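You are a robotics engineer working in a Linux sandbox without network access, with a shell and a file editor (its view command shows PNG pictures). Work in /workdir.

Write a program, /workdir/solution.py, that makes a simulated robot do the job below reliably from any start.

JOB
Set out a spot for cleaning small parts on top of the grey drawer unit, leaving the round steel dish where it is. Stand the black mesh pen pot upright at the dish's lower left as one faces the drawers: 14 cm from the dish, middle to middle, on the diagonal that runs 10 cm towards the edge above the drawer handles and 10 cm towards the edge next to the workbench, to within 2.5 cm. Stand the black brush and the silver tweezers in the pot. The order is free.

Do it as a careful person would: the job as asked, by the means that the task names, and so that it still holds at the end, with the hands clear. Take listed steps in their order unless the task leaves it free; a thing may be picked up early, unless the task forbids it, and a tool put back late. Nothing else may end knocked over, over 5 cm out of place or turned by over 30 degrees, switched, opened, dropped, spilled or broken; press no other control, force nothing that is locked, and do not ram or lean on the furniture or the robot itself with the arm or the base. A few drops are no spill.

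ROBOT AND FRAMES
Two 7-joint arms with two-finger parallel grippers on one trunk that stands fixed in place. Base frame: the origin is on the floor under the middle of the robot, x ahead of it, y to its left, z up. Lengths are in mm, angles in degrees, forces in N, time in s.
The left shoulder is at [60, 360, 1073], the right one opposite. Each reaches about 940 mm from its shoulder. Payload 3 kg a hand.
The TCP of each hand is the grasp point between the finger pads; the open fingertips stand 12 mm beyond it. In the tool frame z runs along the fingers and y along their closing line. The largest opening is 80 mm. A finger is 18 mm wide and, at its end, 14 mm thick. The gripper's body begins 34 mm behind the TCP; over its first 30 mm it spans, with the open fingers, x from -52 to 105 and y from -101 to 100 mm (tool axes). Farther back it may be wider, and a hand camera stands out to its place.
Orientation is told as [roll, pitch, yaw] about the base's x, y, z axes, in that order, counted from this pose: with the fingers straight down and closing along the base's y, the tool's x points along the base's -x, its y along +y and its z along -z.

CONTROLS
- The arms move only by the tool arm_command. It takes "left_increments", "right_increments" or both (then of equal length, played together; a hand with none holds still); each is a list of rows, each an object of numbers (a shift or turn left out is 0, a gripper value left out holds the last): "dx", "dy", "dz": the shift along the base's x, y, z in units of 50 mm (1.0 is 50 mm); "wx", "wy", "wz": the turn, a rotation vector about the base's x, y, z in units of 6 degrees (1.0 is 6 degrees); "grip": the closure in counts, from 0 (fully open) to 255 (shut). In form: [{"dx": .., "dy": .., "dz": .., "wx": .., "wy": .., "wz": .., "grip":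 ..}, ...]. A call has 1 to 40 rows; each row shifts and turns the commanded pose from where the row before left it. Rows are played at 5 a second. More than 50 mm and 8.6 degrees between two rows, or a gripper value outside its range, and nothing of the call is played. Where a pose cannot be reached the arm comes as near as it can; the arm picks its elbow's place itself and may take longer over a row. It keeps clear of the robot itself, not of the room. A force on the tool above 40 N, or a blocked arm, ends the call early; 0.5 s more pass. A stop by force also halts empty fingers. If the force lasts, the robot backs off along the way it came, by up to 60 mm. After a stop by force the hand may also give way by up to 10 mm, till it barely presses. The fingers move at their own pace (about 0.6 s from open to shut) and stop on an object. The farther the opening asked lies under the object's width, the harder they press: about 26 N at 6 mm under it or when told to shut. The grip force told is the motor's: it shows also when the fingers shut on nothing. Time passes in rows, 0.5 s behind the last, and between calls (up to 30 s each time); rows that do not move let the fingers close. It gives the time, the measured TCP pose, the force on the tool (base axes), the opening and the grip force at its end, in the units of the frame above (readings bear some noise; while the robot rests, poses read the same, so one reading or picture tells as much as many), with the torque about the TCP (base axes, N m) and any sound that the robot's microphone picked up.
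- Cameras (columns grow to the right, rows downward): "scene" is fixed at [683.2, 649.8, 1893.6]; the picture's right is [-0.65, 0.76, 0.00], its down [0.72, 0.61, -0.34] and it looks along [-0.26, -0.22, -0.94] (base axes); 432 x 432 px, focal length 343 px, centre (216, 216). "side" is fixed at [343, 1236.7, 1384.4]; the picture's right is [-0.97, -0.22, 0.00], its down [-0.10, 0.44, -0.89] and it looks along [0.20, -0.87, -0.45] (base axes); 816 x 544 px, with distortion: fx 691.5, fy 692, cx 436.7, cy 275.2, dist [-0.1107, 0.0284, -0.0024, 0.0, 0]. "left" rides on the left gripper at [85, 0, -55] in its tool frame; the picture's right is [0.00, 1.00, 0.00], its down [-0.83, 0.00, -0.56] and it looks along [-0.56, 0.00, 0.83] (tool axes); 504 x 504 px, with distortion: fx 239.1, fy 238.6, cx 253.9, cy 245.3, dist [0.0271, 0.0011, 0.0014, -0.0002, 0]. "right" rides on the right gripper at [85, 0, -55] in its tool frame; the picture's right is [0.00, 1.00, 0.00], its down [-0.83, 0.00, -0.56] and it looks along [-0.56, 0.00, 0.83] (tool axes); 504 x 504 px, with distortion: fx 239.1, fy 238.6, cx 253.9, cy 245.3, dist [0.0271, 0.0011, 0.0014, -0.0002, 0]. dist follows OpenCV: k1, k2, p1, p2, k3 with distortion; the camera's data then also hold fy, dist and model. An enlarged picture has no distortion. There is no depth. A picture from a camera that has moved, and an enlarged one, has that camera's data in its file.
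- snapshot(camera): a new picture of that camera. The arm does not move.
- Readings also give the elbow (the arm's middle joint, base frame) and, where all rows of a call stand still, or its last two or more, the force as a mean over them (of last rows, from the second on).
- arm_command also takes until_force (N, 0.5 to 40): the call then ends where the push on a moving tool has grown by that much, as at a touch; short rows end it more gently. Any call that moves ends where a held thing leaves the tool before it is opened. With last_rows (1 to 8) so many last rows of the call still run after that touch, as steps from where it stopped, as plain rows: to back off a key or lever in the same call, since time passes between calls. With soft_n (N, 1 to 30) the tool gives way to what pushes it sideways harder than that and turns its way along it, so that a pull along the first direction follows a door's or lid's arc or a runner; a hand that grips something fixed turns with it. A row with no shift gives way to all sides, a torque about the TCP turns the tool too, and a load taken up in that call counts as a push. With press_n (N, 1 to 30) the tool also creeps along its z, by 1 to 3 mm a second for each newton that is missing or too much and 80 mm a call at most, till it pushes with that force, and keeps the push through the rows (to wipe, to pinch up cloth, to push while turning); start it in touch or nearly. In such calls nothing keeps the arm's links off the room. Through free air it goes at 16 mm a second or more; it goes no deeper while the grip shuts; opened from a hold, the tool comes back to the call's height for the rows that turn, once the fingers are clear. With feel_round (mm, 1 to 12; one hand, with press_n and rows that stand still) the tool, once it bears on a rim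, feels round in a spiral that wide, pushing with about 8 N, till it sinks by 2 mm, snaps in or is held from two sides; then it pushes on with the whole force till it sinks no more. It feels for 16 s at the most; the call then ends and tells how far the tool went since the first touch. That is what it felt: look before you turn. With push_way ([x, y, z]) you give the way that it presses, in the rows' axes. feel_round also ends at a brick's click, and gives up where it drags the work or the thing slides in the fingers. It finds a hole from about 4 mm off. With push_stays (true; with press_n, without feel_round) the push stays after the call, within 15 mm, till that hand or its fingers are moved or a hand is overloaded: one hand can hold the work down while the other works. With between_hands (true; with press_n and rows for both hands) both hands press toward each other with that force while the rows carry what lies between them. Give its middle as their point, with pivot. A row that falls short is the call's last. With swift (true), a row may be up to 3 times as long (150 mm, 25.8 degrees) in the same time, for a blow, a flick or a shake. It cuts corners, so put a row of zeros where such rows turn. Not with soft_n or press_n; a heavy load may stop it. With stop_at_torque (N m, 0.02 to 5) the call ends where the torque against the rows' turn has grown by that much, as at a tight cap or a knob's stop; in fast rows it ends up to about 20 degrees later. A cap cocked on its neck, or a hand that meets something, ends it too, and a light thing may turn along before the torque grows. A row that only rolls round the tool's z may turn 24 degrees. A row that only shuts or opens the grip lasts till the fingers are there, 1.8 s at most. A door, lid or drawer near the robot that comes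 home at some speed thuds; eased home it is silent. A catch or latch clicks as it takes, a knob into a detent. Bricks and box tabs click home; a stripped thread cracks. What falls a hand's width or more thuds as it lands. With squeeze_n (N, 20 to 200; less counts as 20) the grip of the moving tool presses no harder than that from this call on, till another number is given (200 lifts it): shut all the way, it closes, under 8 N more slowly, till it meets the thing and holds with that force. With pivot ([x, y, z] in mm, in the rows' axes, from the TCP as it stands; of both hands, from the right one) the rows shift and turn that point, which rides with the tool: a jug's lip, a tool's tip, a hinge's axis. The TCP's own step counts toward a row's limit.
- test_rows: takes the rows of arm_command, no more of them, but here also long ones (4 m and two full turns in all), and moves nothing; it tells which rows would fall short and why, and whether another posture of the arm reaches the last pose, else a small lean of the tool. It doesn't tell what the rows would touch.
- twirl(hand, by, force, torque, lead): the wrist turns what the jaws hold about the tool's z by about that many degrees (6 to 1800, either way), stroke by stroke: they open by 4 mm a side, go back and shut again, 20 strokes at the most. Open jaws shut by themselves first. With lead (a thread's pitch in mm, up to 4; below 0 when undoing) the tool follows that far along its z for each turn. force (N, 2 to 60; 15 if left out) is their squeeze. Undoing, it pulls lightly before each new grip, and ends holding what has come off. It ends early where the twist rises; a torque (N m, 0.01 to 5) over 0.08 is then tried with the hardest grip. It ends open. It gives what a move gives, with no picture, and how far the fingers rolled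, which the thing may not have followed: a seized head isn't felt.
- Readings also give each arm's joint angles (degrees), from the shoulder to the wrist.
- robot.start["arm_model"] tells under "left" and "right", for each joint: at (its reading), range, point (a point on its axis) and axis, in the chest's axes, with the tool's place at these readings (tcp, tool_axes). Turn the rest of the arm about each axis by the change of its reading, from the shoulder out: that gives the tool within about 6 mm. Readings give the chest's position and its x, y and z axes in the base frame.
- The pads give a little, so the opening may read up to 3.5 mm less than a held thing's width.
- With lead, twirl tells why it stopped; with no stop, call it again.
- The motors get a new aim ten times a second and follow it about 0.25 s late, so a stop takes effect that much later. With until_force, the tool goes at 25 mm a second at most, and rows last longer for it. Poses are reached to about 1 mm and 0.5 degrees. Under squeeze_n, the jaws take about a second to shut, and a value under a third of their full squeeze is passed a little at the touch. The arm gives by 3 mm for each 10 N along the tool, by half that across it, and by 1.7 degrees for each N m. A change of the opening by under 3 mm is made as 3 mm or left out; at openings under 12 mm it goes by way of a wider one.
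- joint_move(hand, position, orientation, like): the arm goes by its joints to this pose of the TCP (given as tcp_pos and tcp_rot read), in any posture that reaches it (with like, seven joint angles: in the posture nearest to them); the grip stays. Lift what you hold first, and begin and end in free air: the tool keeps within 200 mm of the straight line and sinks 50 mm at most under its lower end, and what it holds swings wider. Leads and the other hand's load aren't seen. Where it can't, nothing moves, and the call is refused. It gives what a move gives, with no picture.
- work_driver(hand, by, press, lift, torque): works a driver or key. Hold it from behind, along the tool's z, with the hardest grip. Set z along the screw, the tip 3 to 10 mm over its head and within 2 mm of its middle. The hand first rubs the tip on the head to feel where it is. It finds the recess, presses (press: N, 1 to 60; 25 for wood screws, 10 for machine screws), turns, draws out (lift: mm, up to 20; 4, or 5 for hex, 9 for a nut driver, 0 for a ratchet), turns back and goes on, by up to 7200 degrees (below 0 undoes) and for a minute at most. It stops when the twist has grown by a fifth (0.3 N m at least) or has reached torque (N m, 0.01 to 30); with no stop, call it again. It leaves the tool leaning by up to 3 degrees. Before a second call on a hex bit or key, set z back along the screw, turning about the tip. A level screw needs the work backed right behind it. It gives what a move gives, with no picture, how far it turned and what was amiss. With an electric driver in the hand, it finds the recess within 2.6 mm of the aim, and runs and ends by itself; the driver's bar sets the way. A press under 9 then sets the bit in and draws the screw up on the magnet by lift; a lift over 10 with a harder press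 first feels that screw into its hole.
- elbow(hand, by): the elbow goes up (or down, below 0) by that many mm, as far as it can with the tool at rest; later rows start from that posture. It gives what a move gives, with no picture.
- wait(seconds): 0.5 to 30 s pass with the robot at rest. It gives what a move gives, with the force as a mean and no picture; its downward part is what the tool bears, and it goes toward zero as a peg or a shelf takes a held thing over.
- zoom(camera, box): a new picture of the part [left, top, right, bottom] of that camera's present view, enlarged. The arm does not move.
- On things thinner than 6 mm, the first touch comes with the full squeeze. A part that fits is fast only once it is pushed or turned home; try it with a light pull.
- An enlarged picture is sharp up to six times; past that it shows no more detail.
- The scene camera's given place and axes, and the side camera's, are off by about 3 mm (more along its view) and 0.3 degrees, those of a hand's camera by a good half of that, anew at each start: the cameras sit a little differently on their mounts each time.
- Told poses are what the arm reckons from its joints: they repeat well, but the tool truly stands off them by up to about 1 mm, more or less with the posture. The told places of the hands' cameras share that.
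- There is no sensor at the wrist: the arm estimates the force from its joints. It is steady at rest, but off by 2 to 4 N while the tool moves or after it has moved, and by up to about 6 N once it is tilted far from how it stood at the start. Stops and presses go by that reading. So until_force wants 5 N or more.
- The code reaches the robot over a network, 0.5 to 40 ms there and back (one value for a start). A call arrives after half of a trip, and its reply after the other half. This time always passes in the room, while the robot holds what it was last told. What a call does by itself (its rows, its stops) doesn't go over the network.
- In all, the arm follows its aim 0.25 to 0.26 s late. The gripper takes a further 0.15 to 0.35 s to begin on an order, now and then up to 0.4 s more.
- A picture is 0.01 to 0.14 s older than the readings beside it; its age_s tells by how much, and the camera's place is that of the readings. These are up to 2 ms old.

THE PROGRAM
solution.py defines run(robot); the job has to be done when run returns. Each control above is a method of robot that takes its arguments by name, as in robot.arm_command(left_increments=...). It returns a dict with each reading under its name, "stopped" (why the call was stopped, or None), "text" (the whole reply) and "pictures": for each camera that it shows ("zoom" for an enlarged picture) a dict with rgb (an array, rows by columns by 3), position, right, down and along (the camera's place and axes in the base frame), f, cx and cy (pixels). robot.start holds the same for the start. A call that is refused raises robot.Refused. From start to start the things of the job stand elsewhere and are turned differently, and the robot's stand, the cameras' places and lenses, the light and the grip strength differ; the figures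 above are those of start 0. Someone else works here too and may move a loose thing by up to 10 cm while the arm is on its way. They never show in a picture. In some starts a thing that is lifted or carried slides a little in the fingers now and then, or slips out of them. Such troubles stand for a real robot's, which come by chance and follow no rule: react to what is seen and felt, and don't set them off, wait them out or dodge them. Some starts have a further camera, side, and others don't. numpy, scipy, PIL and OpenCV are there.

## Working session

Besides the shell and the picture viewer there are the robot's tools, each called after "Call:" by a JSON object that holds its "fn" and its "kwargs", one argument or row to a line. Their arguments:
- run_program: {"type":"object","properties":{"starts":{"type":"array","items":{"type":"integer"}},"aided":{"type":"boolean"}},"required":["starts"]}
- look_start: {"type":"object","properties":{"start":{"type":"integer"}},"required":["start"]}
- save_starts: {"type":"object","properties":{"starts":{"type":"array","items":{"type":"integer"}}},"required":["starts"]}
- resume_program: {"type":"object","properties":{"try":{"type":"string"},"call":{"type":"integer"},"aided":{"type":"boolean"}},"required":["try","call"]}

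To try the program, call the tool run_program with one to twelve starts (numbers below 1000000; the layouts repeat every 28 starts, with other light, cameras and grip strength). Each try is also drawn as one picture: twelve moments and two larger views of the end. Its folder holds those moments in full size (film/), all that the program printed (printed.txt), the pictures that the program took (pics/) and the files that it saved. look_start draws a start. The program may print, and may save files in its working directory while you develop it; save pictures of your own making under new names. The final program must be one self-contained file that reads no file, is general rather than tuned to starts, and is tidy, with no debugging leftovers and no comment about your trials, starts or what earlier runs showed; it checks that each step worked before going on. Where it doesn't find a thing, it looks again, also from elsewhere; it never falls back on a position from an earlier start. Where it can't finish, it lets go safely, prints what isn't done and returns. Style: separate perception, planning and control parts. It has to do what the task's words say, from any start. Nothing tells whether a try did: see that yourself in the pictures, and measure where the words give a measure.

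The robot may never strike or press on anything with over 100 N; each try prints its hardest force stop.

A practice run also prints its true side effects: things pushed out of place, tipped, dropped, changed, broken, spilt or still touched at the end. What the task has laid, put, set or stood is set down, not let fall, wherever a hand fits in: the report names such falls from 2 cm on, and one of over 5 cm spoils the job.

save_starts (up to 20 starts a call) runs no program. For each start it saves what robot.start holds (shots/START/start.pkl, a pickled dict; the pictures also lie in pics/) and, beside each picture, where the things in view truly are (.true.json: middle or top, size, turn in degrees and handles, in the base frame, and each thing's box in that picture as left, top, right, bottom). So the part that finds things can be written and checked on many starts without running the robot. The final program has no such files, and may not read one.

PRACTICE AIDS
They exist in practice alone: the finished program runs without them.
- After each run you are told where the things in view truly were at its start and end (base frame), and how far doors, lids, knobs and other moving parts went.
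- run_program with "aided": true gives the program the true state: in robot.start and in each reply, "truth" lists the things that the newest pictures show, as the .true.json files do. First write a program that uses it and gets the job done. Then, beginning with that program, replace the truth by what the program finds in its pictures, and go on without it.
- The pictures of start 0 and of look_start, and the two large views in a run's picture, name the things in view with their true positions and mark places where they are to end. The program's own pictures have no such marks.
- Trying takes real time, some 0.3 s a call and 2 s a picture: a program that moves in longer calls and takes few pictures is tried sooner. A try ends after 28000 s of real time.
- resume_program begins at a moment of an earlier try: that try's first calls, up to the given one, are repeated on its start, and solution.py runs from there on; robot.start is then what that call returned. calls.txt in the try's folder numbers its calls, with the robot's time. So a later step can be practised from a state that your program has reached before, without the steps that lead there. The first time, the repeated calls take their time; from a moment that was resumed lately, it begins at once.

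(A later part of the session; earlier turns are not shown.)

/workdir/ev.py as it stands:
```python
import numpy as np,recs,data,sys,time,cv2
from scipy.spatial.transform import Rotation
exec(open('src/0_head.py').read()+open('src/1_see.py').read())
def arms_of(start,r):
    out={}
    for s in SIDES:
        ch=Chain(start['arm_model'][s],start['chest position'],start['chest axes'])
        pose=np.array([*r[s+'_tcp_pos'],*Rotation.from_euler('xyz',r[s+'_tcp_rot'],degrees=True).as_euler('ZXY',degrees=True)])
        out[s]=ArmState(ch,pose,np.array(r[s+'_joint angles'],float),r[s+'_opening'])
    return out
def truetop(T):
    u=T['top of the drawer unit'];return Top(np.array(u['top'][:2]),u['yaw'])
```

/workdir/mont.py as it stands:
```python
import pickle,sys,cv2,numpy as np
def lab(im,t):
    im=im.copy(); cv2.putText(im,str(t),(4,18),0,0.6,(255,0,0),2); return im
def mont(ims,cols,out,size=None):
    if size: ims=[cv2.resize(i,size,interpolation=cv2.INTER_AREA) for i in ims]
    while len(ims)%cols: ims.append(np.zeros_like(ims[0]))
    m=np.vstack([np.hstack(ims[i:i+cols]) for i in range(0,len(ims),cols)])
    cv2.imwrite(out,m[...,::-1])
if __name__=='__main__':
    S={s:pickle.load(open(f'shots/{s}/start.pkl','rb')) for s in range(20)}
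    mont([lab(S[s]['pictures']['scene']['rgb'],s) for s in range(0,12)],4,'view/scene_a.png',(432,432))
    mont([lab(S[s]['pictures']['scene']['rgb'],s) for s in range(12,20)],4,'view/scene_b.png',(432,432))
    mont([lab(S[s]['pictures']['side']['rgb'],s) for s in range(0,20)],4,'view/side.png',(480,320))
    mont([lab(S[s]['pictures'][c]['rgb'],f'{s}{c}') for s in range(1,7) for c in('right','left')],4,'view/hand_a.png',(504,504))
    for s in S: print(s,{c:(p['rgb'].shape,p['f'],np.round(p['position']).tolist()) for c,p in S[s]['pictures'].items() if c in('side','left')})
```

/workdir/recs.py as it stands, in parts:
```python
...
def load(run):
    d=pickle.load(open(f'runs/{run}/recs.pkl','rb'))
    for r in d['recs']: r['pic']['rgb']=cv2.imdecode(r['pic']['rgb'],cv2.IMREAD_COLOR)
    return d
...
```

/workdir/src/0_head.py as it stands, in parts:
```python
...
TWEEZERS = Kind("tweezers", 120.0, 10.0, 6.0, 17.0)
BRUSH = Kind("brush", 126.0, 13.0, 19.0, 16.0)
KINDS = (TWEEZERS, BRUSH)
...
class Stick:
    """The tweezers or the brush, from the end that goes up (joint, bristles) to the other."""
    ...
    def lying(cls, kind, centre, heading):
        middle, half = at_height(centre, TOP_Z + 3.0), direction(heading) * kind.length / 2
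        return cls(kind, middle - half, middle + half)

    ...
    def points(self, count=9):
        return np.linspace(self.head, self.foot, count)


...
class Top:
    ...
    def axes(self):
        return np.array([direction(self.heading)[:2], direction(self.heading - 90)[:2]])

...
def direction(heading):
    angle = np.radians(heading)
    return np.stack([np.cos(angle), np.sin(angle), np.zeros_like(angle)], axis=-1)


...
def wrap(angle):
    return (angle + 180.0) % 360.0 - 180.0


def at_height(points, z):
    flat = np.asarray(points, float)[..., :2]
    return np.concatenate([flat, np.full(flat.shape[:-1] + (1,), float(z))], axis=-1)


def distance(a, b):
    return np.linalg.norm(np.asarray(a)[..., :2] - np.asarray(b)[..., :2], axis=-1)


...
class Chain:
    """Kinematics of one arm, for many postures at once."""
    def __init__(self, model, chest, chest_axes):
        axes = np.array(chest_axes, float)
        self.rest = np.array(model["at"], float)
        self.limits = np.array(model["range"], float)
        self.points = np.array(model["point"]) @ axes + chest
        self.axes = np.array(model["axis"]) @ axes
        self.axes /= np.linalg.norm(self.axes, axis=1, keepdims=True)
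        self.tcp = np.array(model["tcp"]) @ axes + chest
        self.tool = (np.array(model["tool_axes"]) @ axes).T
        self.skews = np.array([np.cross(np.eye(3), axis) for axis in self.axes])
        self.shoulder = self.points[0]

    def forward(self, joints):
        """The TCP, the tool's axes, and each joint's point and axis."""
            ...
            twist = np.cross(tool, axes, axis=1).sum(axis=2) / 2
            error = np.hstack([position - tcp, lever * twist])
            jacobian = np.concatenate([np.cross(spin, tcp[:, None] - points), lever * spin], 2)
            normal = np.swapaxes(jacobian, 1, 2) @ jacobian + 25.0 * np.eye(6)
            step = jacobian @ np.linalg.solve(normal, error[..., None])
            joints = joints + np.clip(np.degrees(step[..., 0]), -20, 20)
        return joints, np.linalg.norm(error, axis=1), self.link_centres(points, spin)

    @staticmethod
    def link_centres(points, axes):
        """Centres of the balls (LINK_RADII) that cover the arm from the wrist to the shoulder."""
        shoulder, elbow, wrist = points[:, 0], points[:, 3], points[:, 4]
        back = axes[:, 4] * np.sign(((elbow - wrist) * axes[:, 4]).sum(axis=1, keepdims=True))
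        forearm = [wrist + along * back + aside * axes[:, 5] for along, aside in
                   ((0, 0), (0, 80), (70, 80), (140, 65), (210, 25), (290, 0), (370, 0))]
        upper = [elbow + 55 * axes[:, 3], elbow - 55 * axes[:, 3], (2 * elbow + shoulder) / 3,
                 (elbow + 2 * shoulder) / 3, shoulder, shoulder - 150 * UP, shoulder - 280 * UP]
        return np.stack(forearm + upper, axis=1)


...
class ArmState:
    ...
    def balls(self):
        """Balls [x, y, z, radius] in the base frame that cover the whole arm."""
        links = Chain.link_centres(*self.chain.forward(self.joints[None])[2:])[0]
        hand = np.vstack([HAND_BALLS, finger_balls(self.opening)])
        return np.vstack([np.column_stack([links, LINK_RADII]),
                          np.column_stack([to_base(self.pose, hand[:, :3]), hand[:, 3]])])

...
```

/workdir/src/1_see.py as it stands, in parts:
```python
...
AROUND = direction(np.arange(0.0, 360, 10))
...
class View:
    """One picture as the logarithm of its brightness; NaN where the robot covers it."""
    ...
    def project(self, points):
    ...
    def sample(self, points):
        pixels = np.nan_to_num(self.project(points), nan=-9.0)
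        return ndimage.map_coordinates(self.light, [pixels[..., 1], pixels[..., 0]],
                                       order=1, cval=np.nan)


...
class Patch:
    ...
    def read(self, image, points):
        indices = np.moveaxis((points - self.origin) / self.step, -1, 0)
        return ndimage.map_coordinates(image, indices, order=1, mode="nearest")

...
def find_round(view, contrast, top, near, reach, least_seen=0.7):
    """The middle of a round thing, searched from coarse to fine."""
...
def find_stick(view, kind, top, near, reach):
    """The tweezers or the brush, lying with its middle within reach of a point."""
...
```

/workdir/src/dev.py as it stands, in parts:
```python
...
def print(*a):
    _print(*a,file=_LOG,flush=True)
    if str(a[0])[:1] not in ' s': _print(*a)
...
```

View /workdir/view/a.png

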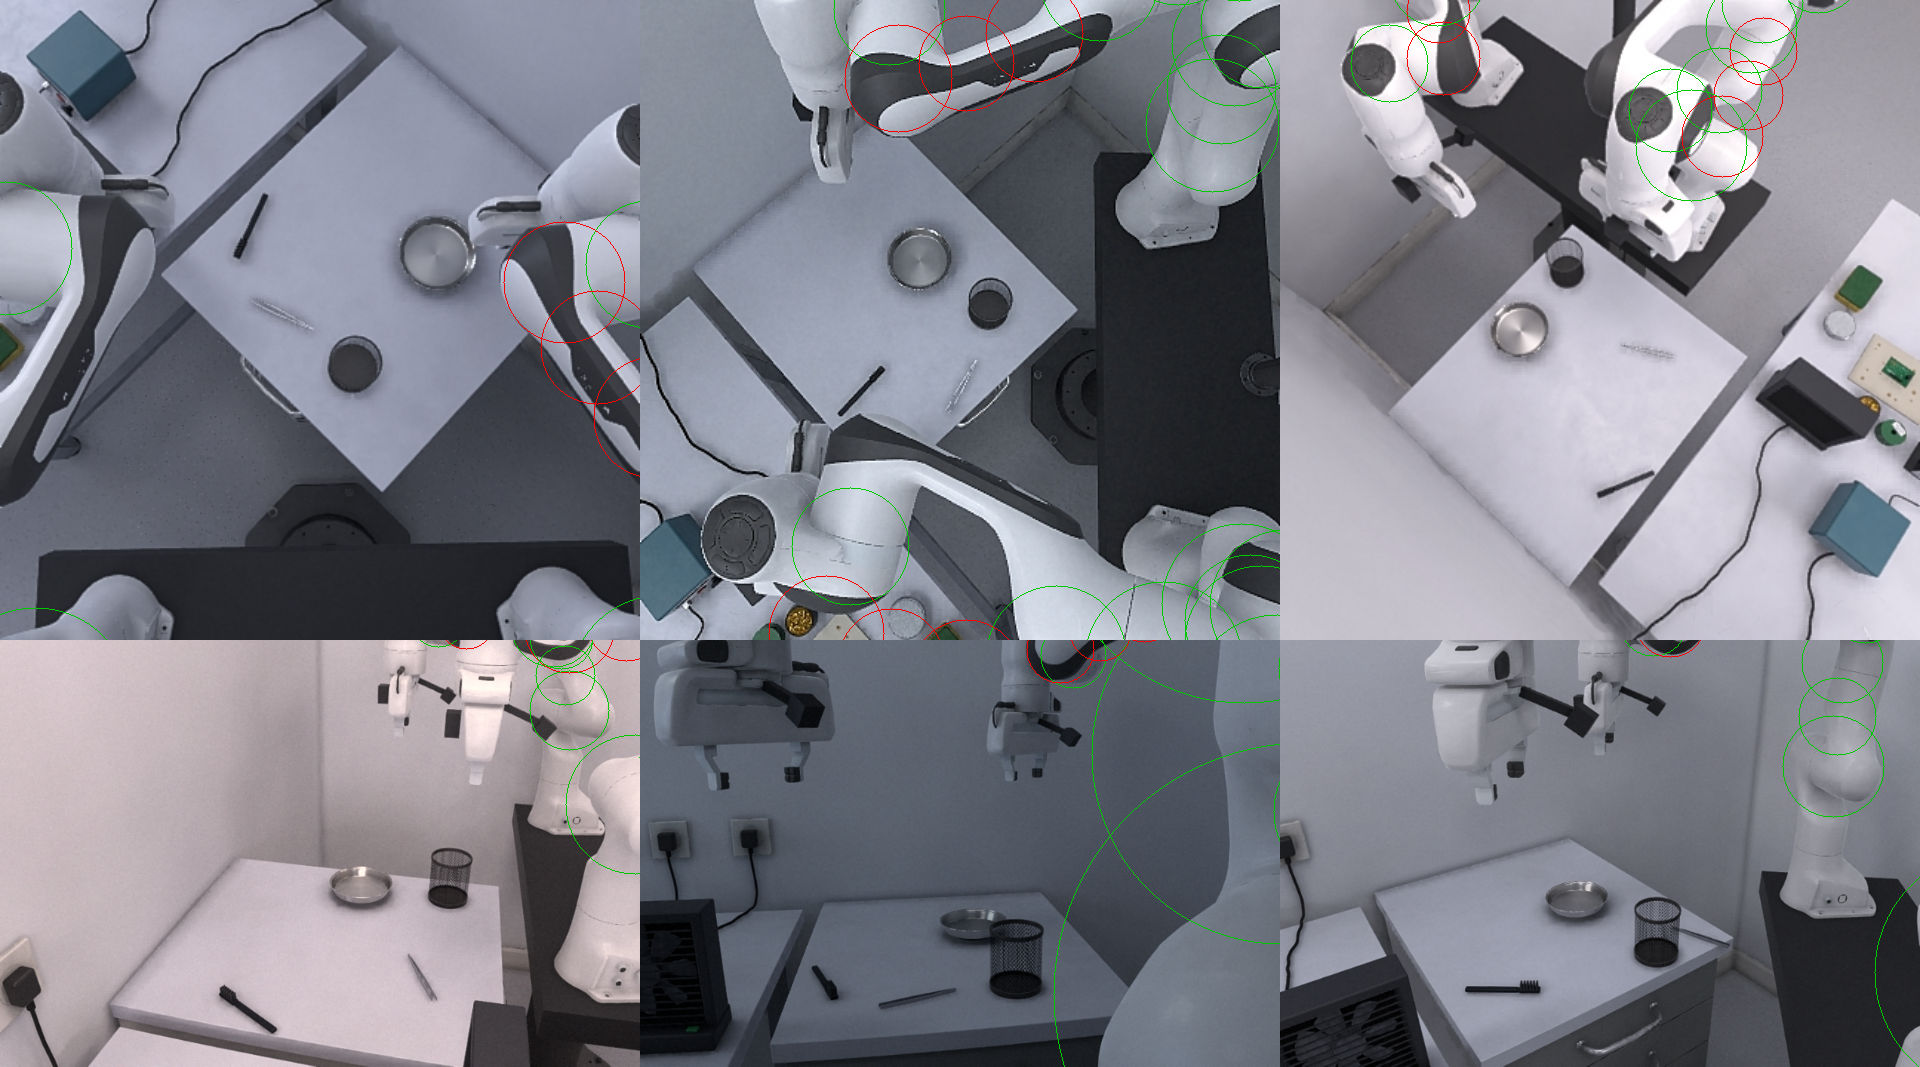

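```bash
cd /workdir && python - <<'E'
s=open('src/0_head.py').read()
s=s.replace('''        self.shoulder = self.points[0]
''','''        self.shoulder = self.points[0]
        self.mirror = np.sign(self.axes[0, 2])      # the arms are mirror images of each other
''')
s=s.replace('''    @staticmethod
    def link_centres(points, axes):''','''    def link_centres(self, points, axes):''')
s=s.replace('''        forearm = [wrist + along * back + aside * axes[:, 5] for along, aside in
                   ((0, 0), (0, 80), (70, 80), (140, 65), (210, 25), (290, 0), (370, 0))]''','''        forearm = [wrist + along * back + self.mirror * aside * axes[:, 5] for along, aside in
                   ((0, 0), (0, 84), (70, 86), (140, 72), (210, 35), (290, 0), (370, 0))]''')
s=s.replace('links = Chain.link_centres(','links = self.chain.link_centres(')
open('src/0_head.py','w').write(s)
E
cat > t9.py <<'E'
from ev import *
import collections
what=sys.argv[1];R=collections.defaultdict(list)
NM={'pot':'pen pot','dish':'steel parts dish','tweezers':'tweezers','brush':'antistatic brush'}
for run in data.RUNS:
    d=recs.load(run);TT={}
    for r in d['recs'][::-1]: TT.update({t['name']:t for t in r['truth']})
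    if NM[what] not in TT: continue
    top=truetop(TT)
    for i,r in enumerate(d['recs']):
        TT.update({t['name']:t for t in r['truth']});t=TT[NM[what]];c=np.array(t['centre'])
        V=View(r['pic'],arms_of(d['start'],r['reading']))
        cam='zoom' if r['zoom'] else 'scene' if r['cam']=='scene' else 'hand'
        if what in('pot','dish'):
            vis=np.isfinite(V.sample(np.vstack([at_height(c,z)+AROUND*(40 if what=='pot' else 60) for z in((800,898) if what=='pot' else(815,))]))).mean()
            if what=='pot' and c[2]>851: continue
            if cam=='hand' and vis<.2: continue
            f=find_round(V,pot_contrast if what=='pot' else dish_contrast,top,top.centre if cam!='hand' else c[:2]+[13,-21],400 if cam=='scene' else 400 if cam=='zoom' else 110)
            R[cam,'vis' if vis>.85 else 'part' if vis>.2 else 'none'].append((round(f.score,2),round(float(distance(f.thing,c)),1),run[4:],i,round(vis,2)))
        else:
            k=TWEEZERS if what=='tweezers' else BRUSH
            tr=Stick.lying(k,c[:2],t['yaw']+(180 if k is BRUSH else 0));lying=c[2]<812 and t['tilt']<3
            vis=np.isfinite(V.sample(tr.points(20))).mean() if lying else 0
            if cam=='hand' and (min(r['reading'][r['cam']+'_opening'],99)<15 or distance(V.position,c)>200): continue
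            if cam=='scene' and i>0 and lying: continue
            if cam=='hand': near,reach=c[:2]+[13,-21],100
            elif cam=='scene': near,reach=top.centre,400
            else:
                p=V.position+V.axes[2]*0; u=(np.array([216,216])-V.middle)/V.focal; ray=V.axes[2]+u[0]*V.axes[0]+u[1]*V.axes[1]; near=(p+ray*(800-p[2])/ray[2])[:2];reach=200
            if cam=='zoom' and vis<.2 and i>4 and lying: continue
            f=find_stick(V,k,top,near,reach)
            if f.thing is None: continue
            e=f.thing.centre-tr.centre
            R[cam,'vis' if vis>.95 else 'part' if vis>.2 else 'none'].append((round(f.score,2),round(float(e@tr.axis),1),round(float(e@direction(tr.heading+90)),1),round(wrap(f.thing.heading-tr.heading),1),run[4:],i,round(vis,2)))
for k,v in sorted(R.items()):
    v=[tuple(float(a) if isinstance(a,np.floating) else a for a in x) for x in v]
    print(k,len(v),'score',np.percentile([x[0] for x in v],[0,10,50,90,100]).round(2))
    if k[1]=='none': print('   top',sorted(v)[-4:])
    else:
        print('   low',sorted(v)[:4]);print('   err',sorted(v,key=lambda x:-sum(abs(a) for a in x[1:-3]))[:5], 'median',np.median(np.abs([x[1:-3] for x in v]),axis=0))
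E
(time python t9.py pot) 2>&1 | grep -v '^$\|user\|sys' > /tmp/p.txt & (time python t9.py dish) 2>&1 | grep -v '^$\|user\|sys' > /tmp/d.txt; wait; cat /tmp/p.txt /tmp/d.txt
```

```text
('hand', 'part') 39 score [0.24 0.33 0.5  0.72 0.81]
   low [(0.24, 2.6, 'start1', 26, 0.21), (0.27, 3.5, 'start6', 21, 0.35), (0.28, 2.9, 'start5', 14, 0.22), (0.32, 0.8, 'start10', 28, 0.22)]
   err [(0.39, 70.1, 'start1', 31, 0.25), (0.38, 69.7, 'start1', 32, 0.25), (0.64, 12.9, 'start2', 28, 0.78), (0.62, 6.8, 'start8', 27, 0.78), (0.72, 6.1, 'start0', 34, 0.69)] median [2.9]
('hand', 'vis') 86 score [0.53 0.67 0.84 0.9  0.97]
   low [(0.53, 6.6, 'start6', 37, 0.89), (0.56, 4.1, 'start9', 6, 0.92), (0.56, 6.5, 'start10', 31, 0.92), (0.6, 0.8, 'start11', 27, 0.92)]
   err [(0.76, 13.5, 'start8', 17, 0.93), (0.81, 7.2, 'start8', 38, 1.0), (0.64, 7.0, 'start8', 37, 0.93), (0.69, 6.8, 'start2', 17, 0.89), (0.76, 6.6, 'start8', 28, 0.92)] median [1.5]
('scene', 'vis') 81 score [0.71 0.79 0.82 0.88 0.93]
   low [(0.71, 8.7, 'start0', 0, 1.0), (0.77, 1.1, 'start2', 0, 1.0), (0.77, 4.1, 'start1', 19, 1.0), (0.77, 5.4, 'start1', 40, 1.0)]
   err [(0.82, 10.1, 'start3', 0, 1.0), (0.86, 9.7, 'start5', 19, 1.0), (0.86, 9.7, 'start5', 23, 1.0), (0.89, 9.5, 'start5', 33, 1.0), (0.84, 9.3, 'start5', 9, 1.0)] median [4.9]
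('zoom', 'none') 29 score [0.14 0.18 0.22 0.26 0.31]
   top [(0.26, 509.8, 'start12', 2, 0.0), (0.27, 35.6, 'start0', 4, 0.18), (0.28, 227.1, 'start9', 4, 0.0), (0.31, 220.5, 'start9', 2, 0.0)]
('zoom', 'part') 15 score [0.28 0.37 0.51 0.81 0.88]
   low [(0.28, 3.2, 'start10', 1, 0.28), (0.36, 3.6, 'start9', 1, 0.35), (0.39, 5.5, 'start6', 1, 0.35), (0.4, 2.1, 'start7', 1, 0.29)]
   err [(0.51, 13.5, 'start1', 4, 0.56), (0.51, 13.5, 'start1', 4, 0.56), (0.66, 10.7, 'start3', 4, 0.65), (0.78, 8.0, 'start13', 4, 0.81), (0.88, 6.3, 'start6', 4, 0.79)] median [4.9]
('zoom', 'vis') 82 score [0.75 0.79 0.83 0.89 0.95]
   low [(0.75, 4.0, 'start1', 41, 1.0), (0.77, 8.7, 'start0', 3, 1.0), (0.78, 2.6, 'start9', 26, 1.0), (0.78, 4.3, 'start1', 20, 1.0)]
   err [(0.85, 10.7, 'start3', 3, 1.0), (0.85, 9.4, 'start5', 10, 1.0), (0.91, 9.2, 'start0', 36, 1.0), (0.89, 8.9, 'start0', 16, 1.0), (0.91, 8.9, 'start5', 34, 1.0)] median [4.55]
real	1m33.139s
('hand', 'part') 78 score [0.18 0.24 0.42 0.65 0.76]
   low [(0.18, 6.0, 'start1', 26, 0.33), (0.19, 16.3, 'start4', 6, 0.28), (0.2, 9.6, 'start1', 11, 0.33), (0.21, 9.4, 'start1', 11, 0.33)]
   err [(0.33, 149.9, 'start11', 7, 0.33), (0.29, 130.1, 'start6', 21, 0.5), (0.28, 126.0, 'start6', 34, 0.33), (0.3, 124.6, 'start6', 28, 0.47), (0.35, 123.8, 'start6', 32, 0.28)] median [6.2]
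('hand', 'vis') 60 score [0.32 0.4  0.44 0.53 0.69]
   low [(0.32, 78.0, 'start4', 39, 1.0), (0.34, 11.5, 'start0', 34, 1.0), (0.35, 8.1, 'start7', 6, 0.86), (0.39, 20.9, 'start5', 18, 1.0)]
   err [(0.48, 132.3, 'start6', 37, 1.0), (0.43, 125.0, 'start10', 18, 1.0), (0.53, 123.5, 'start8', 38, 1.0), (0.53, 114.5, 'start13', 38, 1.0), (0.5, 113.6, 'start3', 24, 1.0)] median [8.45]
('scene', 'vis') 80 score [0.58 0.65 0.81 0.89 0.92]
   low [(0.58, 7.4, 'start5', 9, 1.0), (0.58, 7.4, 'start5', 23, 1.0), (0.58, 7.5, 'start5', 0, 1.0), (0.58, 7.5, 'start5', 19, 1.0)]
   err [(0.81, 9.6, 'start3', 0, 1.0), (0.81, 9.6, 'start3', 9, 1.0), (0.82, 9.6, 'start3', 15, 1.0), (0.81, 9.6, 'start3', 25, 1.0), (0.81, 9.6, 'start3', 31, 1.0)] median [3.6]
('zoom', 'none') 13 score [0.14 0.17 0.26 0.28 0.29]
   top [(0.28, 124.9, 'start5', 20, 0.14), (0.28, 124.9, 'start5', 24, 0.14), (0.28, 125.0, 'start5', 10, 0.14), (0.29, 124.9, 'start5', 34, 0.14)]
('zoom', 'part') 83 score [0.25 0.34 0.55 0.89 0.9 ]
   low [(0.25, 1.3, 'start7', 2, 0.22), (0.29, 120.6, 'start7', 16, 0.36), (0.29, 120.6, 'start7', 26, 0.36), (0.29, 120.7, 'start7', 10, 0.36)]
   err [(0.32, 383.1, 'start7', 32, 0.36), (0.31, 188.4, 'start7', 4, 0.36), (0.31, 121.4, 'start7', 42, 0.36), (0.29, 120.7, 'start7', 10, 0.36), (0.29, 120.6, 'start7', 16, 0.36)] median [4.6]
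('zoom', 'vis') 26 score [0.67 0.72 0.8  0.86 0.87]
   low [(0.67, 9.0, 'start0', 1, 1.0), (0.7, 8.5, 'start0', 3, 1.0), (0.71, 6.8, 'start4', 1, 1.0), (0.72, 7.2, 'start4', 2, 1.0)]
   err [(0.8, 9.2, 'start3', 1, 1.0), (0.77, 9.2, 'start3', 3, 1.0), (0.67, 9.0, 'start0', 1, 1.0), (0.72, 8.6, 'start5', 1, 1.0), (0.7, 8.5, 'start0', 3, 1.0)] median [3.5]
real	1m29.927s
```

```bash
cd /workdir && (time python t9.py tweezers) 2>&1 | grep -v '^$\|user\|sys' > /tmp/p.txt & cd /workdir; (time python t9.py brush) 2>&1 | grep -v '^$\|user\|sys' > /tmp/d.txt; wait; cat /tmp/p.txt /tmp/d.txt
cat > t10.py <<'E'
from ev import *
from mont import mont,lab
A=[]
for run,i in (('003_start8',17),('003_start8',38),('004_start6',37),('003_start1',31),('004_start2',28),('004_start9',6),('004_start0',34),('004_start5',29)):
    d=recs.load(run);r=d['recs'][i];T={t['name']:t for q in d['recs'][:i+1] for t in q['truth']};c=np.array(T['pen pot']['centre'])
    V=View(r['pic'],arms_of(d['start'],r['reading']));f=find_round(V,pot_contrast,truetop(T),c[:2],100);im=r['pic']['rgb'].copy()
    for cc,col in((c,(0,255,0)),(f.thing,(255,0,0))):
        for z in(800,898):
            for u in V.project(at_height(cc,z)+AROUND*40):
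                if np.isfinite(u).all(): cv2.circle(im,tuple(np.round(u).astype(int)),1,col,-1)
    A.append(lab(im,f"{run[9:]} {i} {f.score:.2f} tilt {T['pen pot']['tilt']}"))
mont(A,4,'view/a.png')
E
python t10.py
```

```text
('hand', 'none') 49 score [0.04 0.07 0.28 0.47 0.54]
   top [(0.49, -131.4, 2.8, -178.8, 'start11', 18, 0), (0.5, -126.3, -47.0, 16.1, 'start13', 38, 0), (0.53, -135.5, -14.4, -178.2, 'start7', 24, 0), (0.54, -134.7, 5.1, -178.9, 'start5', 18, 0)]
('hand', 'part') 6 score [0.19 0.2  0.48 0.61 0.68]
   low [(0.19, -8.2, -132.4, 54.6, 'start11', 5, 0.5), (0.2, 90.4, 1.2, -178.1, 'start8', 5, 0.3), (0.43, -6.6, 0.6, -0.2, 'start3', 6, 0.75), (0.53, -3.1, -0.3, 0.5, 'start13', 6, 0.75)]
   err [(0.2, 90.4, 1.2, -178.1, 'start8', 5, 0.3), (0.19, -8.2, -132.4, 54.6, 'start11', 5, 0.5), (0.43, -6.6, 0.6, -0.2, 'start3', 6, 0.75), (0.54, -5.0, 0.5, -0.0, 'start3', 5, 0.95), (0.53, -3.1, -0.3, 0.5, 'start13', 6, 0.75)] median [5.8  0.55 0.5 ]
('hand', 'vis') 45 score [0.22 0.4  0.56 0.67 0.78]
   low [(0.22, -3.3, -0.1, -0.3, 'start0', 11, 1.0), (0.26, -60.0, -154.2, -108.7, 'start7', 11, 1.0), (0.26, -1.8, -0.8, 176.1, 'start7', 12, 1.0), (0.28, -75.7, 87.2, 162.1, 'start9', 6, 1.0)]
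   err [(0.28, -75.7, 87.2, 162.1, 'start9', 6, 1.0), (0.26, -60.0, -154.2, -108.7, 'start7', 11, 1.0), (0.26, -1.8, -0.8, 176.1, 'start7', 12, 1.0), (0.41, -8.4, 3.4, -0.7, 'start2', 6, 1.0), (0.41, -4.6, -5.7, -0.0, 'start9', 5, 1.0)] median [5.2 0.6 0.3]
('scene', 'none') 46 score [0.15 0.18 0.24 0.39 0.47]
   top [(0.39, 12.4, -19.6, 22.2, 'start5', 23, 0), (0.39, 96.9, 195.9, 156.9, 'start13', 29, 0), (0.44, 166.5, 2.8, 174.1, 'start7', 25, 0), (0.47, 180.9, 83.8, -51.5, 'start7', 31, 0)]
('scene', 'vis') 15 score [0.14 0.17 0.29 0.53 0.57]
   low [(0.14, -15.8, 536.6, -54.0, 'start2', 0, 1.0), (0.15, 49.4, -298.0, -115.6, 'start0', 0, 1.0), (0.19, 10.6, -80.3, 72.8, 'start3', 0, 1.0), (0.19, 106.2, 152.5, 15.6, 'start1', 0, 1.0)]
   err [(0.29, -113.7, 525.2, -146.2, 'start9', 0, 1.0), (0.2, 315.6, 278.5, 113.7, 'start8', 0, 1.0), (0.14, -15.8, 536.6, -54.0, 'start2', 0, 1.0), (0.29, 237.5, -121.2, 166.9, 'start11', 0, 1.0), (0.15, 49.4, -298.0, -115.6, 'start0', 0, 1.0)] median [ 15.8 121.2  15.6]
('zoom', 'none') 85 score [0.12 0.18 0.28 0.45 0.6 ]
   top [(0.49, 10.3, -20.4, 22.8, 'start5', 24, 0), (0.6, 0.6, 10.4, -3.4, 'start3', 26, 0), (0.6, 0.6, 10.5, -3.4, 'start3', 32, 0), (0.6, 0.6, 10.5, -3.4, 'start3', 37, 0)]
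('zoom', 'part') 7 score [0.46 0.48 0.7  0.71 0.71]
   low [(0.46, -5.8, 5.4, 0.6, 'start13', 3, 0.75), (0.49, -1.8, 7.3, -0.1, 'start0', 3, 0.9), (0.5, -4.8, 2.0, 0.2, 'start2', 3, 0.95), (0.7, -1.1, 2.0, -0.3, 'start7', 3, 0.95)]
   err [(0.46, -5.8, 5.4, 0.6, 'start13', 3, 0.75), (0.71, 7.0, -2.4, -0.6, 'start5', 3, 0.95), (0.49, -1.8, 7.3, -0.1, 'start0', 3, 0.9), (0.5, -4.8, 2.0, 0.2, 'start2', 3, 0.95), (0.71, 1.8, -2.4, -0.0, 'start10', 10, 0.85)] median [1.8 2.4 0.2]
('zoom', 'vis') 23 score [0.39 0.51 0.7  0.82 0.83]
   low [(0.39, -2.5, 2.1, -0.1, 'start2', 1, 1.0), (0.49, 2.9, 7.3, -0.2, 'start0', 4, 1.0), (0.51, 2.6, -1.8, 0.2, 'start9', 3, 1.0), (0.52, 2.9, 7.3, -0.2, 'start0', 10, 1.0)]
   err [(0.69, 5.2, 7.5, -0.2, 'start3', 3, 1.0), (0.82, -5.9, 6.0, 0.3, 'start4', 16, 1.0), (0.8, -6.6, 4.7, 0.3, 'start6', 4, 1.0), (0.8, -6.6, 4.7, 0.2, 'start6', 10, 1.0), (0.75, 7.5, -2.5, -0.7, 'start5', 10, 1.0)] median [3.2 4.7 0.2]
real	8m26.268s
('hand', 'none') 36 score [0.   0.05 0.21 0.44 0.47]
   top [(0.44, -99.0, -65.2, -164.5, 'start10', 32, 0), (0.45, -151.0, -86.4, 23.0, 'start11', 28, 0), (0.46, -112.5, -66.3, 13.9, 'start4', 40, 0), (0.47, -75.9, 69.3, -30.1, 'start3', 45, 0)]
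('hand', 'part') 12 score [0.3  0.41 0.55 0.64 0.67]
   low [(0.3, -6.2, -6.0, -179.6, 'start5', 12, 0.55), (0.41, 4.7, 0.5, 179.5, 'start11', 8, 0.55), (0.42, 7.7, -3.5, -173.0, 'start6', 22, 0.55), (0.46, 157.1, -24.2, -175.4, 'start13', 8, 0.55)]
   err [(0.46, 157.1, -24.2, -175.4, 'start13', 8, 0.55), (0.47, -23.7, 0.3, -178.8, 'start4', 17, 0.7), (0.58, -55.8, 94.5, -52.0, 'start4', 12, 0.65), (0.57, -55.3, 94.0, -51.6, 'start4', 11, 0.65), (0.3, -6.2, -6.0, -179.6, 'start5', 12, 0.55)] median [ 7.3   2.85 51.8 ]
('hand', 'vis') 53 score [0.58 0.71 0.76 0.81 0.82]
   low [(0.58, -0.8, -2.0, 1.5, 'start5', 11, 1.0), (0.67, 1.0, 1.3, 1.1, 'start9', 21, 1.0), (0.68, 3.0, 1.6, 0.5, 'start9', 22, 1.0), (0.69, -0.9, -2.1, -0.5, 'start10', 21, 1.0)]
   err [(0.75, -22.5, 0.7, 178.4, 'start3', 28, 1.0), (0.73, -11.4, 0.5, 178.6, 'start3', 27, 1.0), (0.71, 4.6, 0.8, -179.2, 'start9', 28, 1.0), (0.75, -2.6, -0.4, 179.4, 'start5', 26, 1.0), (0.72, -1.9, -0.6, 179.0, 'start13', 21, 1.0)] median [1.4 0.7 0.4]
('scene', 'none') 18 score [0.3  0.3  0.32 0.41 0.43]
   top [(0.38, 13.8, -11.7, 36.6, 'start8', 39, 0), (0.41, -18.8, -4.7, -170.3, 'start6', 39, 0), (0.41, 2.3, -0.7, 7.8, 'start4', 41, 0), (0.43, -15.7, 15.8, 164.1, 'start10', 33, 0)]
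('scene', 'vis') 15 score [0.84 0.85 0.88 0.91 0.91]
   low [(0.84, -1.6, 1.9, -0.0, 'start7', 0, 1.0), (0.85, 2.0, 6.2, 0.1, 'start6', 0, 1.0), (0.86, -3.4, -6.1, -0.4, 'start13', 0, 1.0), (0.86, 2.5, 3.2, 0.2, 'start12', 0, 1.0)]
   err [(0.86, 3.6, 8.5, -0.6, 'start5', 0, 1.0), (0.91, -8.5, -1.8, -0.4, 'start3', 0, 1.0), (0.86, -3.4, -6.1, -0.4, 'start13', 0, 1.0), (0.91, 5.6, 3.5, -0.3, 'start0', 0, 1.0), (0.85, 2.0, 6.2, 0.1, 'start6', 0, 1.0)] median [2.5 3.  0.3]
('zoom', 'none') 54 score [0.23 0.26 0.31 0.41 0.5 ]
   top [(0.45, 158.0, 246.8, 146.5, 'start0', 10, 0.2), (0.48, 42.3, -287.4, -168.3, 'start2', 3, 0.0), (0.5, -248.4, -351.8, 160.9, 'start1', 3, 0.0), (0.5, -248.4, -351.8, 160.9, 'start1', 3, 0.0)]
('zoom', 'part') 14 score [0.37 0.45 0.59 0.65 0.67]
   low [(0.37, 62.4, 3.5, 1.4, 'start11', 2, 0.45), (0.45, -21.3, 1.4, 178.8, 'start7', 2, 0.5), (0.46, -140.7, 142.5, -167.5, 'start7', 3, 0.35), (0.54, -9.2, 3.3, 179.8, 'start1', 26, 0.6)]
   err [(0.46, -140.7, 142.5, -167.5, 'start7', 3, 0.35), (0.45, -21.3, 1.4, 178.8, 'start7', 2, 0.5), (0.54, -9.2, 3.3, 179.8, 'start1', 26, 0.6), (0.54, -7.2, 3.4, 179.9, 'start1', 36, 0.6), (0.37, 62.4, 3.5, 1.4, 'start11', 2, 0.45)] median [5.1 3.1 1.2]
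('zoom', 'vis') 45 score [0.55 0.74 0.81 0.84 0.85]
   low [(0.55, 1.3, 1.2, -176.4, 'start10', 2, 1.0), (0.73, 3.3, 8.2, -1.1, 'start5', 4, 1.0), (0.73, 3.3, 8.2, -1.1, 'start5', 10, 1.0), (0.73, 3.3, 8.2, -1.1, 'start5', 20, 1.0)]
   err [(0.55, 1.3, 1.2, -176.4, 'start10', 2, 1.0), (0.74, 3.1, 8.8, -1.0, 'start5', 24, 1.0), (0.73, 3.3, 8.2, -1.1, 'start5', 4, 1.0), (0.73, 3.3, 8.2, -1.1, 'start5', 10, 1.0), (0.73, 3.3, 8.2, -1.1, 'start5', 20, 1.0)] median [2.3 3.5 0.5]
real	3m37.920s
```

View /workdir/view/a.png

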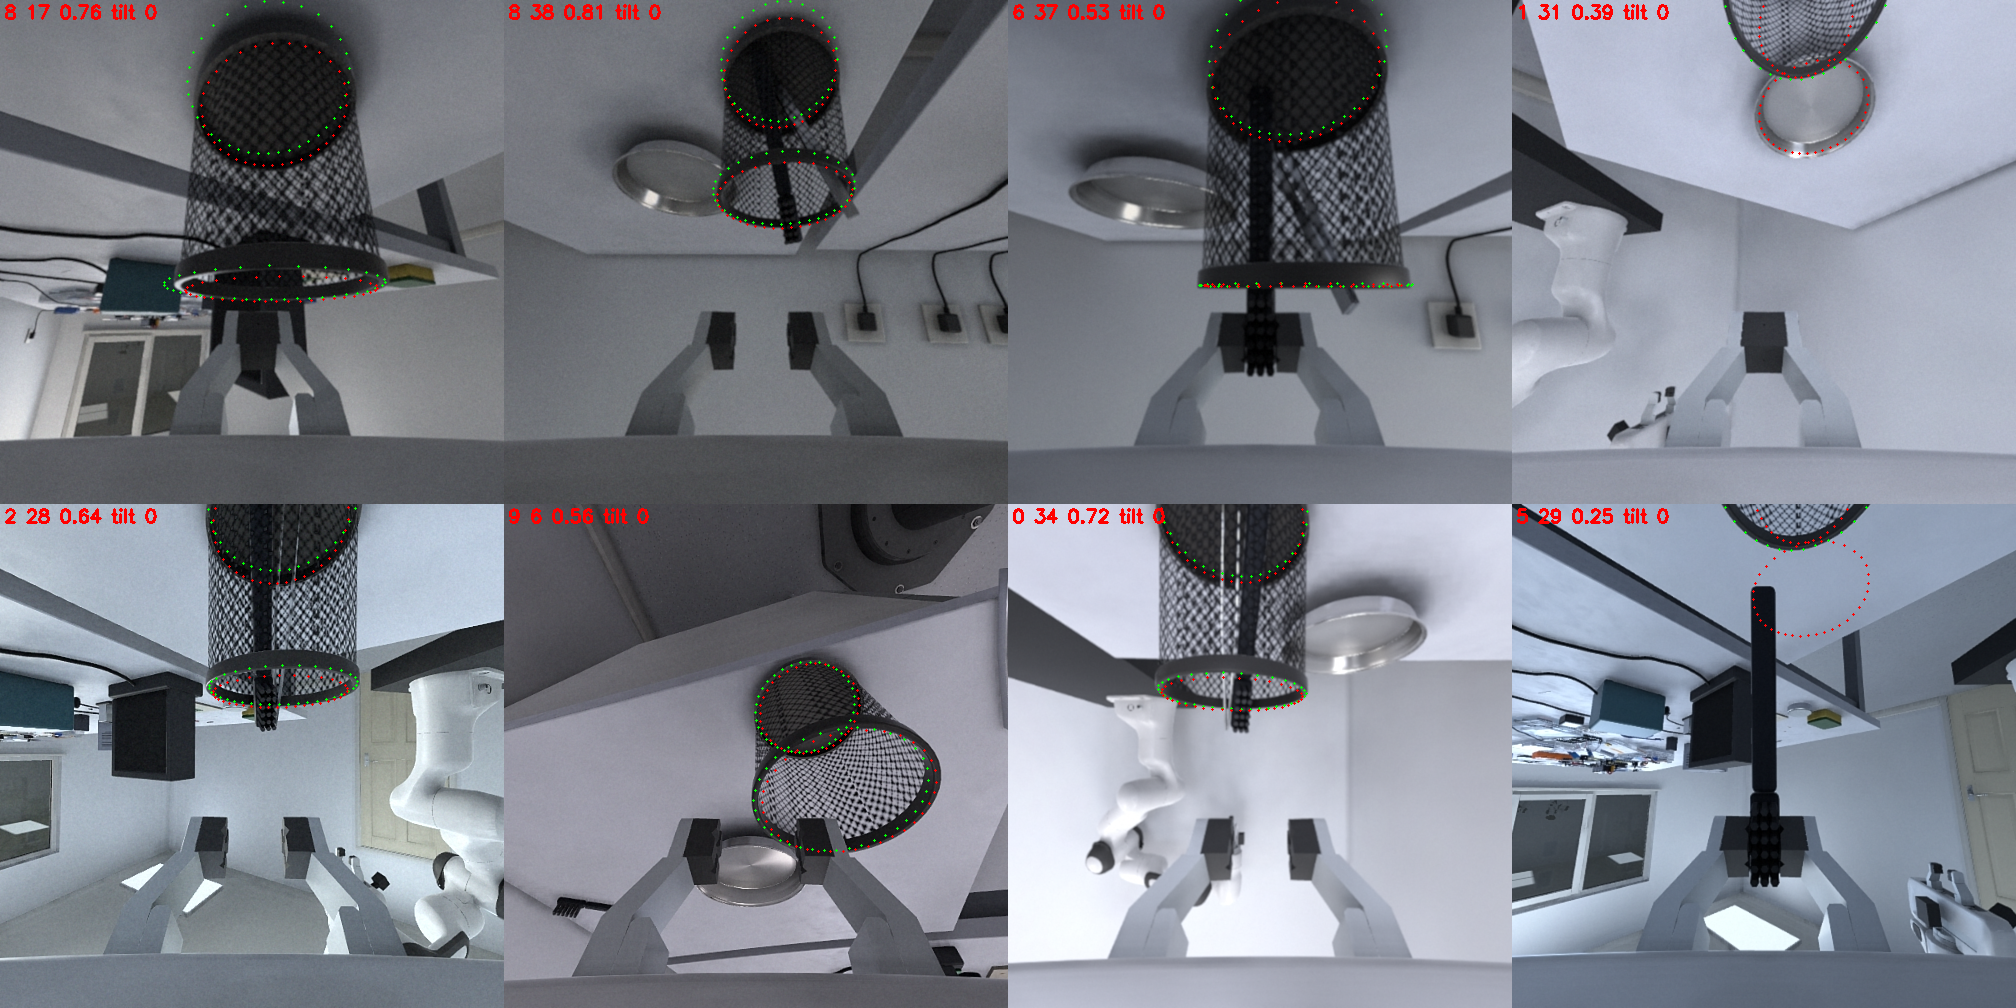

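```bash
cd /workdir && cat > cache.py <<'E'
from ev import *
import pickle
NM={TWEEZERS:'tweezers',BRUSH:'antistatic brush'};out=[]
for run in sys.argv[1:] or data.RUNS:
    d=recs.load(run);TT={}
    for r in d['recs'][::-1]: TT.update({t['name']:t for t in r['truth']})
    for i,r in enumerate(d['recs']):
        TT.update({t['name']:t for t in r['truth']})
        cam='zoom' if r['zoom'] else 'scene' if r['cam']=='scene' else 'hand'
        if cam=='scene' or cam=='hand' and r['reading'][r['cam']+'_opening']<15: continue
        V=View(r['pic'],arms_of(d['start'],r['reading']))
        for k in KINDS:
            t=TT[NM[k]];c=np.array(t['centre'])
            if not(c[2]<812 and t['tilt']<3):continue
            tr=Stick.lying(k,c[:2],t['yaw']+(180 if k is BRUSH else 0))
            if np.isfinite(V.sample(tr.points(20))).mean()<.95 or cam=='hand' and distance(V.position,c)>120: continue
            if cam=='zoom' and any(o[0]==run and o[2]=='zoom' and o[3]==k.name and distance(o[5],c)<2 for o in out):continue
            out.append((run,i,cam,k.name,r['pic'],c,tr.heading,d['start'],r['reading'],dict(TT)))
pickle.dump(out,open('cache.pkl','wb'));print(len(out))
E
python cache.py; cat > t11.py <<'E'
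from ev import *
import pickle
from mont import mont,lab
C=pickle.load(open('cache.pkl','rb'));S=[];P=[]
for run,i,cam,k,pic,c,h,st,rd,TT in C:
    V=View(pic,arms_of(st,rd))
    f,l=np.meshgrid(np.arange(-75,75.1,.25),np.arange(-16,16.1,.25));X=at_height(c,804)+f[...,None]*direction(h)+l[...,None]*direction(h+90)
    L=V.sample(X);L=L-np.nanmedian(L[:8])
    if cam=='hand' and k=='tweezers': S.append(L)
    if k=='brush' and (run[4:],i) in(('start3',27),('start3',28),('start9',28),('start5',26),('start13',21),('start9',21),('start10',21)): P.append(lab(cv2.cvtColor(np.clip(np.nan_to_num(L,nan=1)*110+200,0,255).astype('u1'),8),f'{run[9:]} {i}'))
M=np.nanmean(S,0)
P+= [cv2.cvtColor(np.clip(np.nan_to_num(m,nan=1)*300+170,0,255).astype('u1'),8) for m in [M]+S[::3]]
mont(P,3,'view/a.png')
for x in range(-70,71,10): print(x,np.round(M[64:108:4,(x+75)*4]/2+M[64:20:-4,(x+75)*4]/2,2))
print(np.round(M[62:67,20:90:4].mean(0),2)); print(np.round(M[60:69,510:590:4].mean(0),2))
E
python t11.py
```

```text
129
-70 [-0.17 -0.17 -0.17 -0.19 -0.2  -0.2  -0.2  -0.19 -0.19 -0.19 -0.19]
-60 [-0.38 -0.39 -0.34 -0.32 -0.29 -0.28 -0.25 -0.23 -0.2  -0.19 -0.19]
-50 [-0.67 -0.53 -0.48 -0.47 -0.41 -0.35 -0.31 -0.27 -0.23 -0.2  -0.18]
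-40 [-0.71 -0.57 -0.41 -0.42 -0.37 -0.33 -0.29 -0.25 -0.23 -0.2  -0.17]
-30 [-0.68 -0.63 -0.37 -0.3  -0.34 -0.3  -0.27 -0.22 -0.18 -0.15 -0.14]
-20 [-0.66 -0.63 -0.44 -0.21 -0.27 -0.27 -0.25 -0.21 -0.16 -0.12 -0.08]
-10 [-0.63 -0.59 -0.5  -0.24 -0.19 -0.24 -0.22 -0.21 -0.17 -0.12 -0.08]
0 [-0.56 -0.53 -0.49 -0.34 -0.14 -0.2  -0.22 -0.21 -0.18 -0.13 -0.08]
10 [-0.51 -0.5  -0.46 -0.4  -0.18 -0.12 -0.19 -0.19 -0.18 -0.13 -0.08]
20 [-0.5  -0.49 -0.46 -0.41 -0.21 -0.17 -0.21 -0.2  -0.17 -0.12 -0.08]
30 [-0.48 -0.46 -0.44 -0.39 -0.21 -0.2  -0.23 -0.22 -0.18 -0.14 -0.1 ]
40 [-0.44 -0.44 -0.42 -0.37 -0.22 -0.24 -0.27 -0.26 -0.22 -0.18 -0.15]
50 [-0.47 -0.47 -0.46 -0.39 -0.27 -0.29 -0.3  -0.27 -0.24 -0.21 -0.18]
60 [-0.17 -0.17 -0.17 -0.13 -0.07 -0.12 -0.13 -0.13 -0.11 -0.11 -0.1 ]
70 [-0.1  -0.1  -0.1  -0.1  -0.1  -0.1  -0.09 -0.08 -0.07 -0.06 -0.05]
[-0.17 -0.18 -0.18 -0.19 -0.2  -0.2  -0.22 -0.24 -0.28 -0.35 -0.38 -0.44
 -0.46 -0.5  -0.53 -0.57 -0.59 -0.61]
[-0.45 -0.43 -0.39 -0.35 -0.3  -0.26 -0.22 -0.18 -0.16 -0.14 -0.13 -0.12
 -0.11 -0.11 -0.1  -0.1  -0.1  -0.1  -0.1  -0.11]
```

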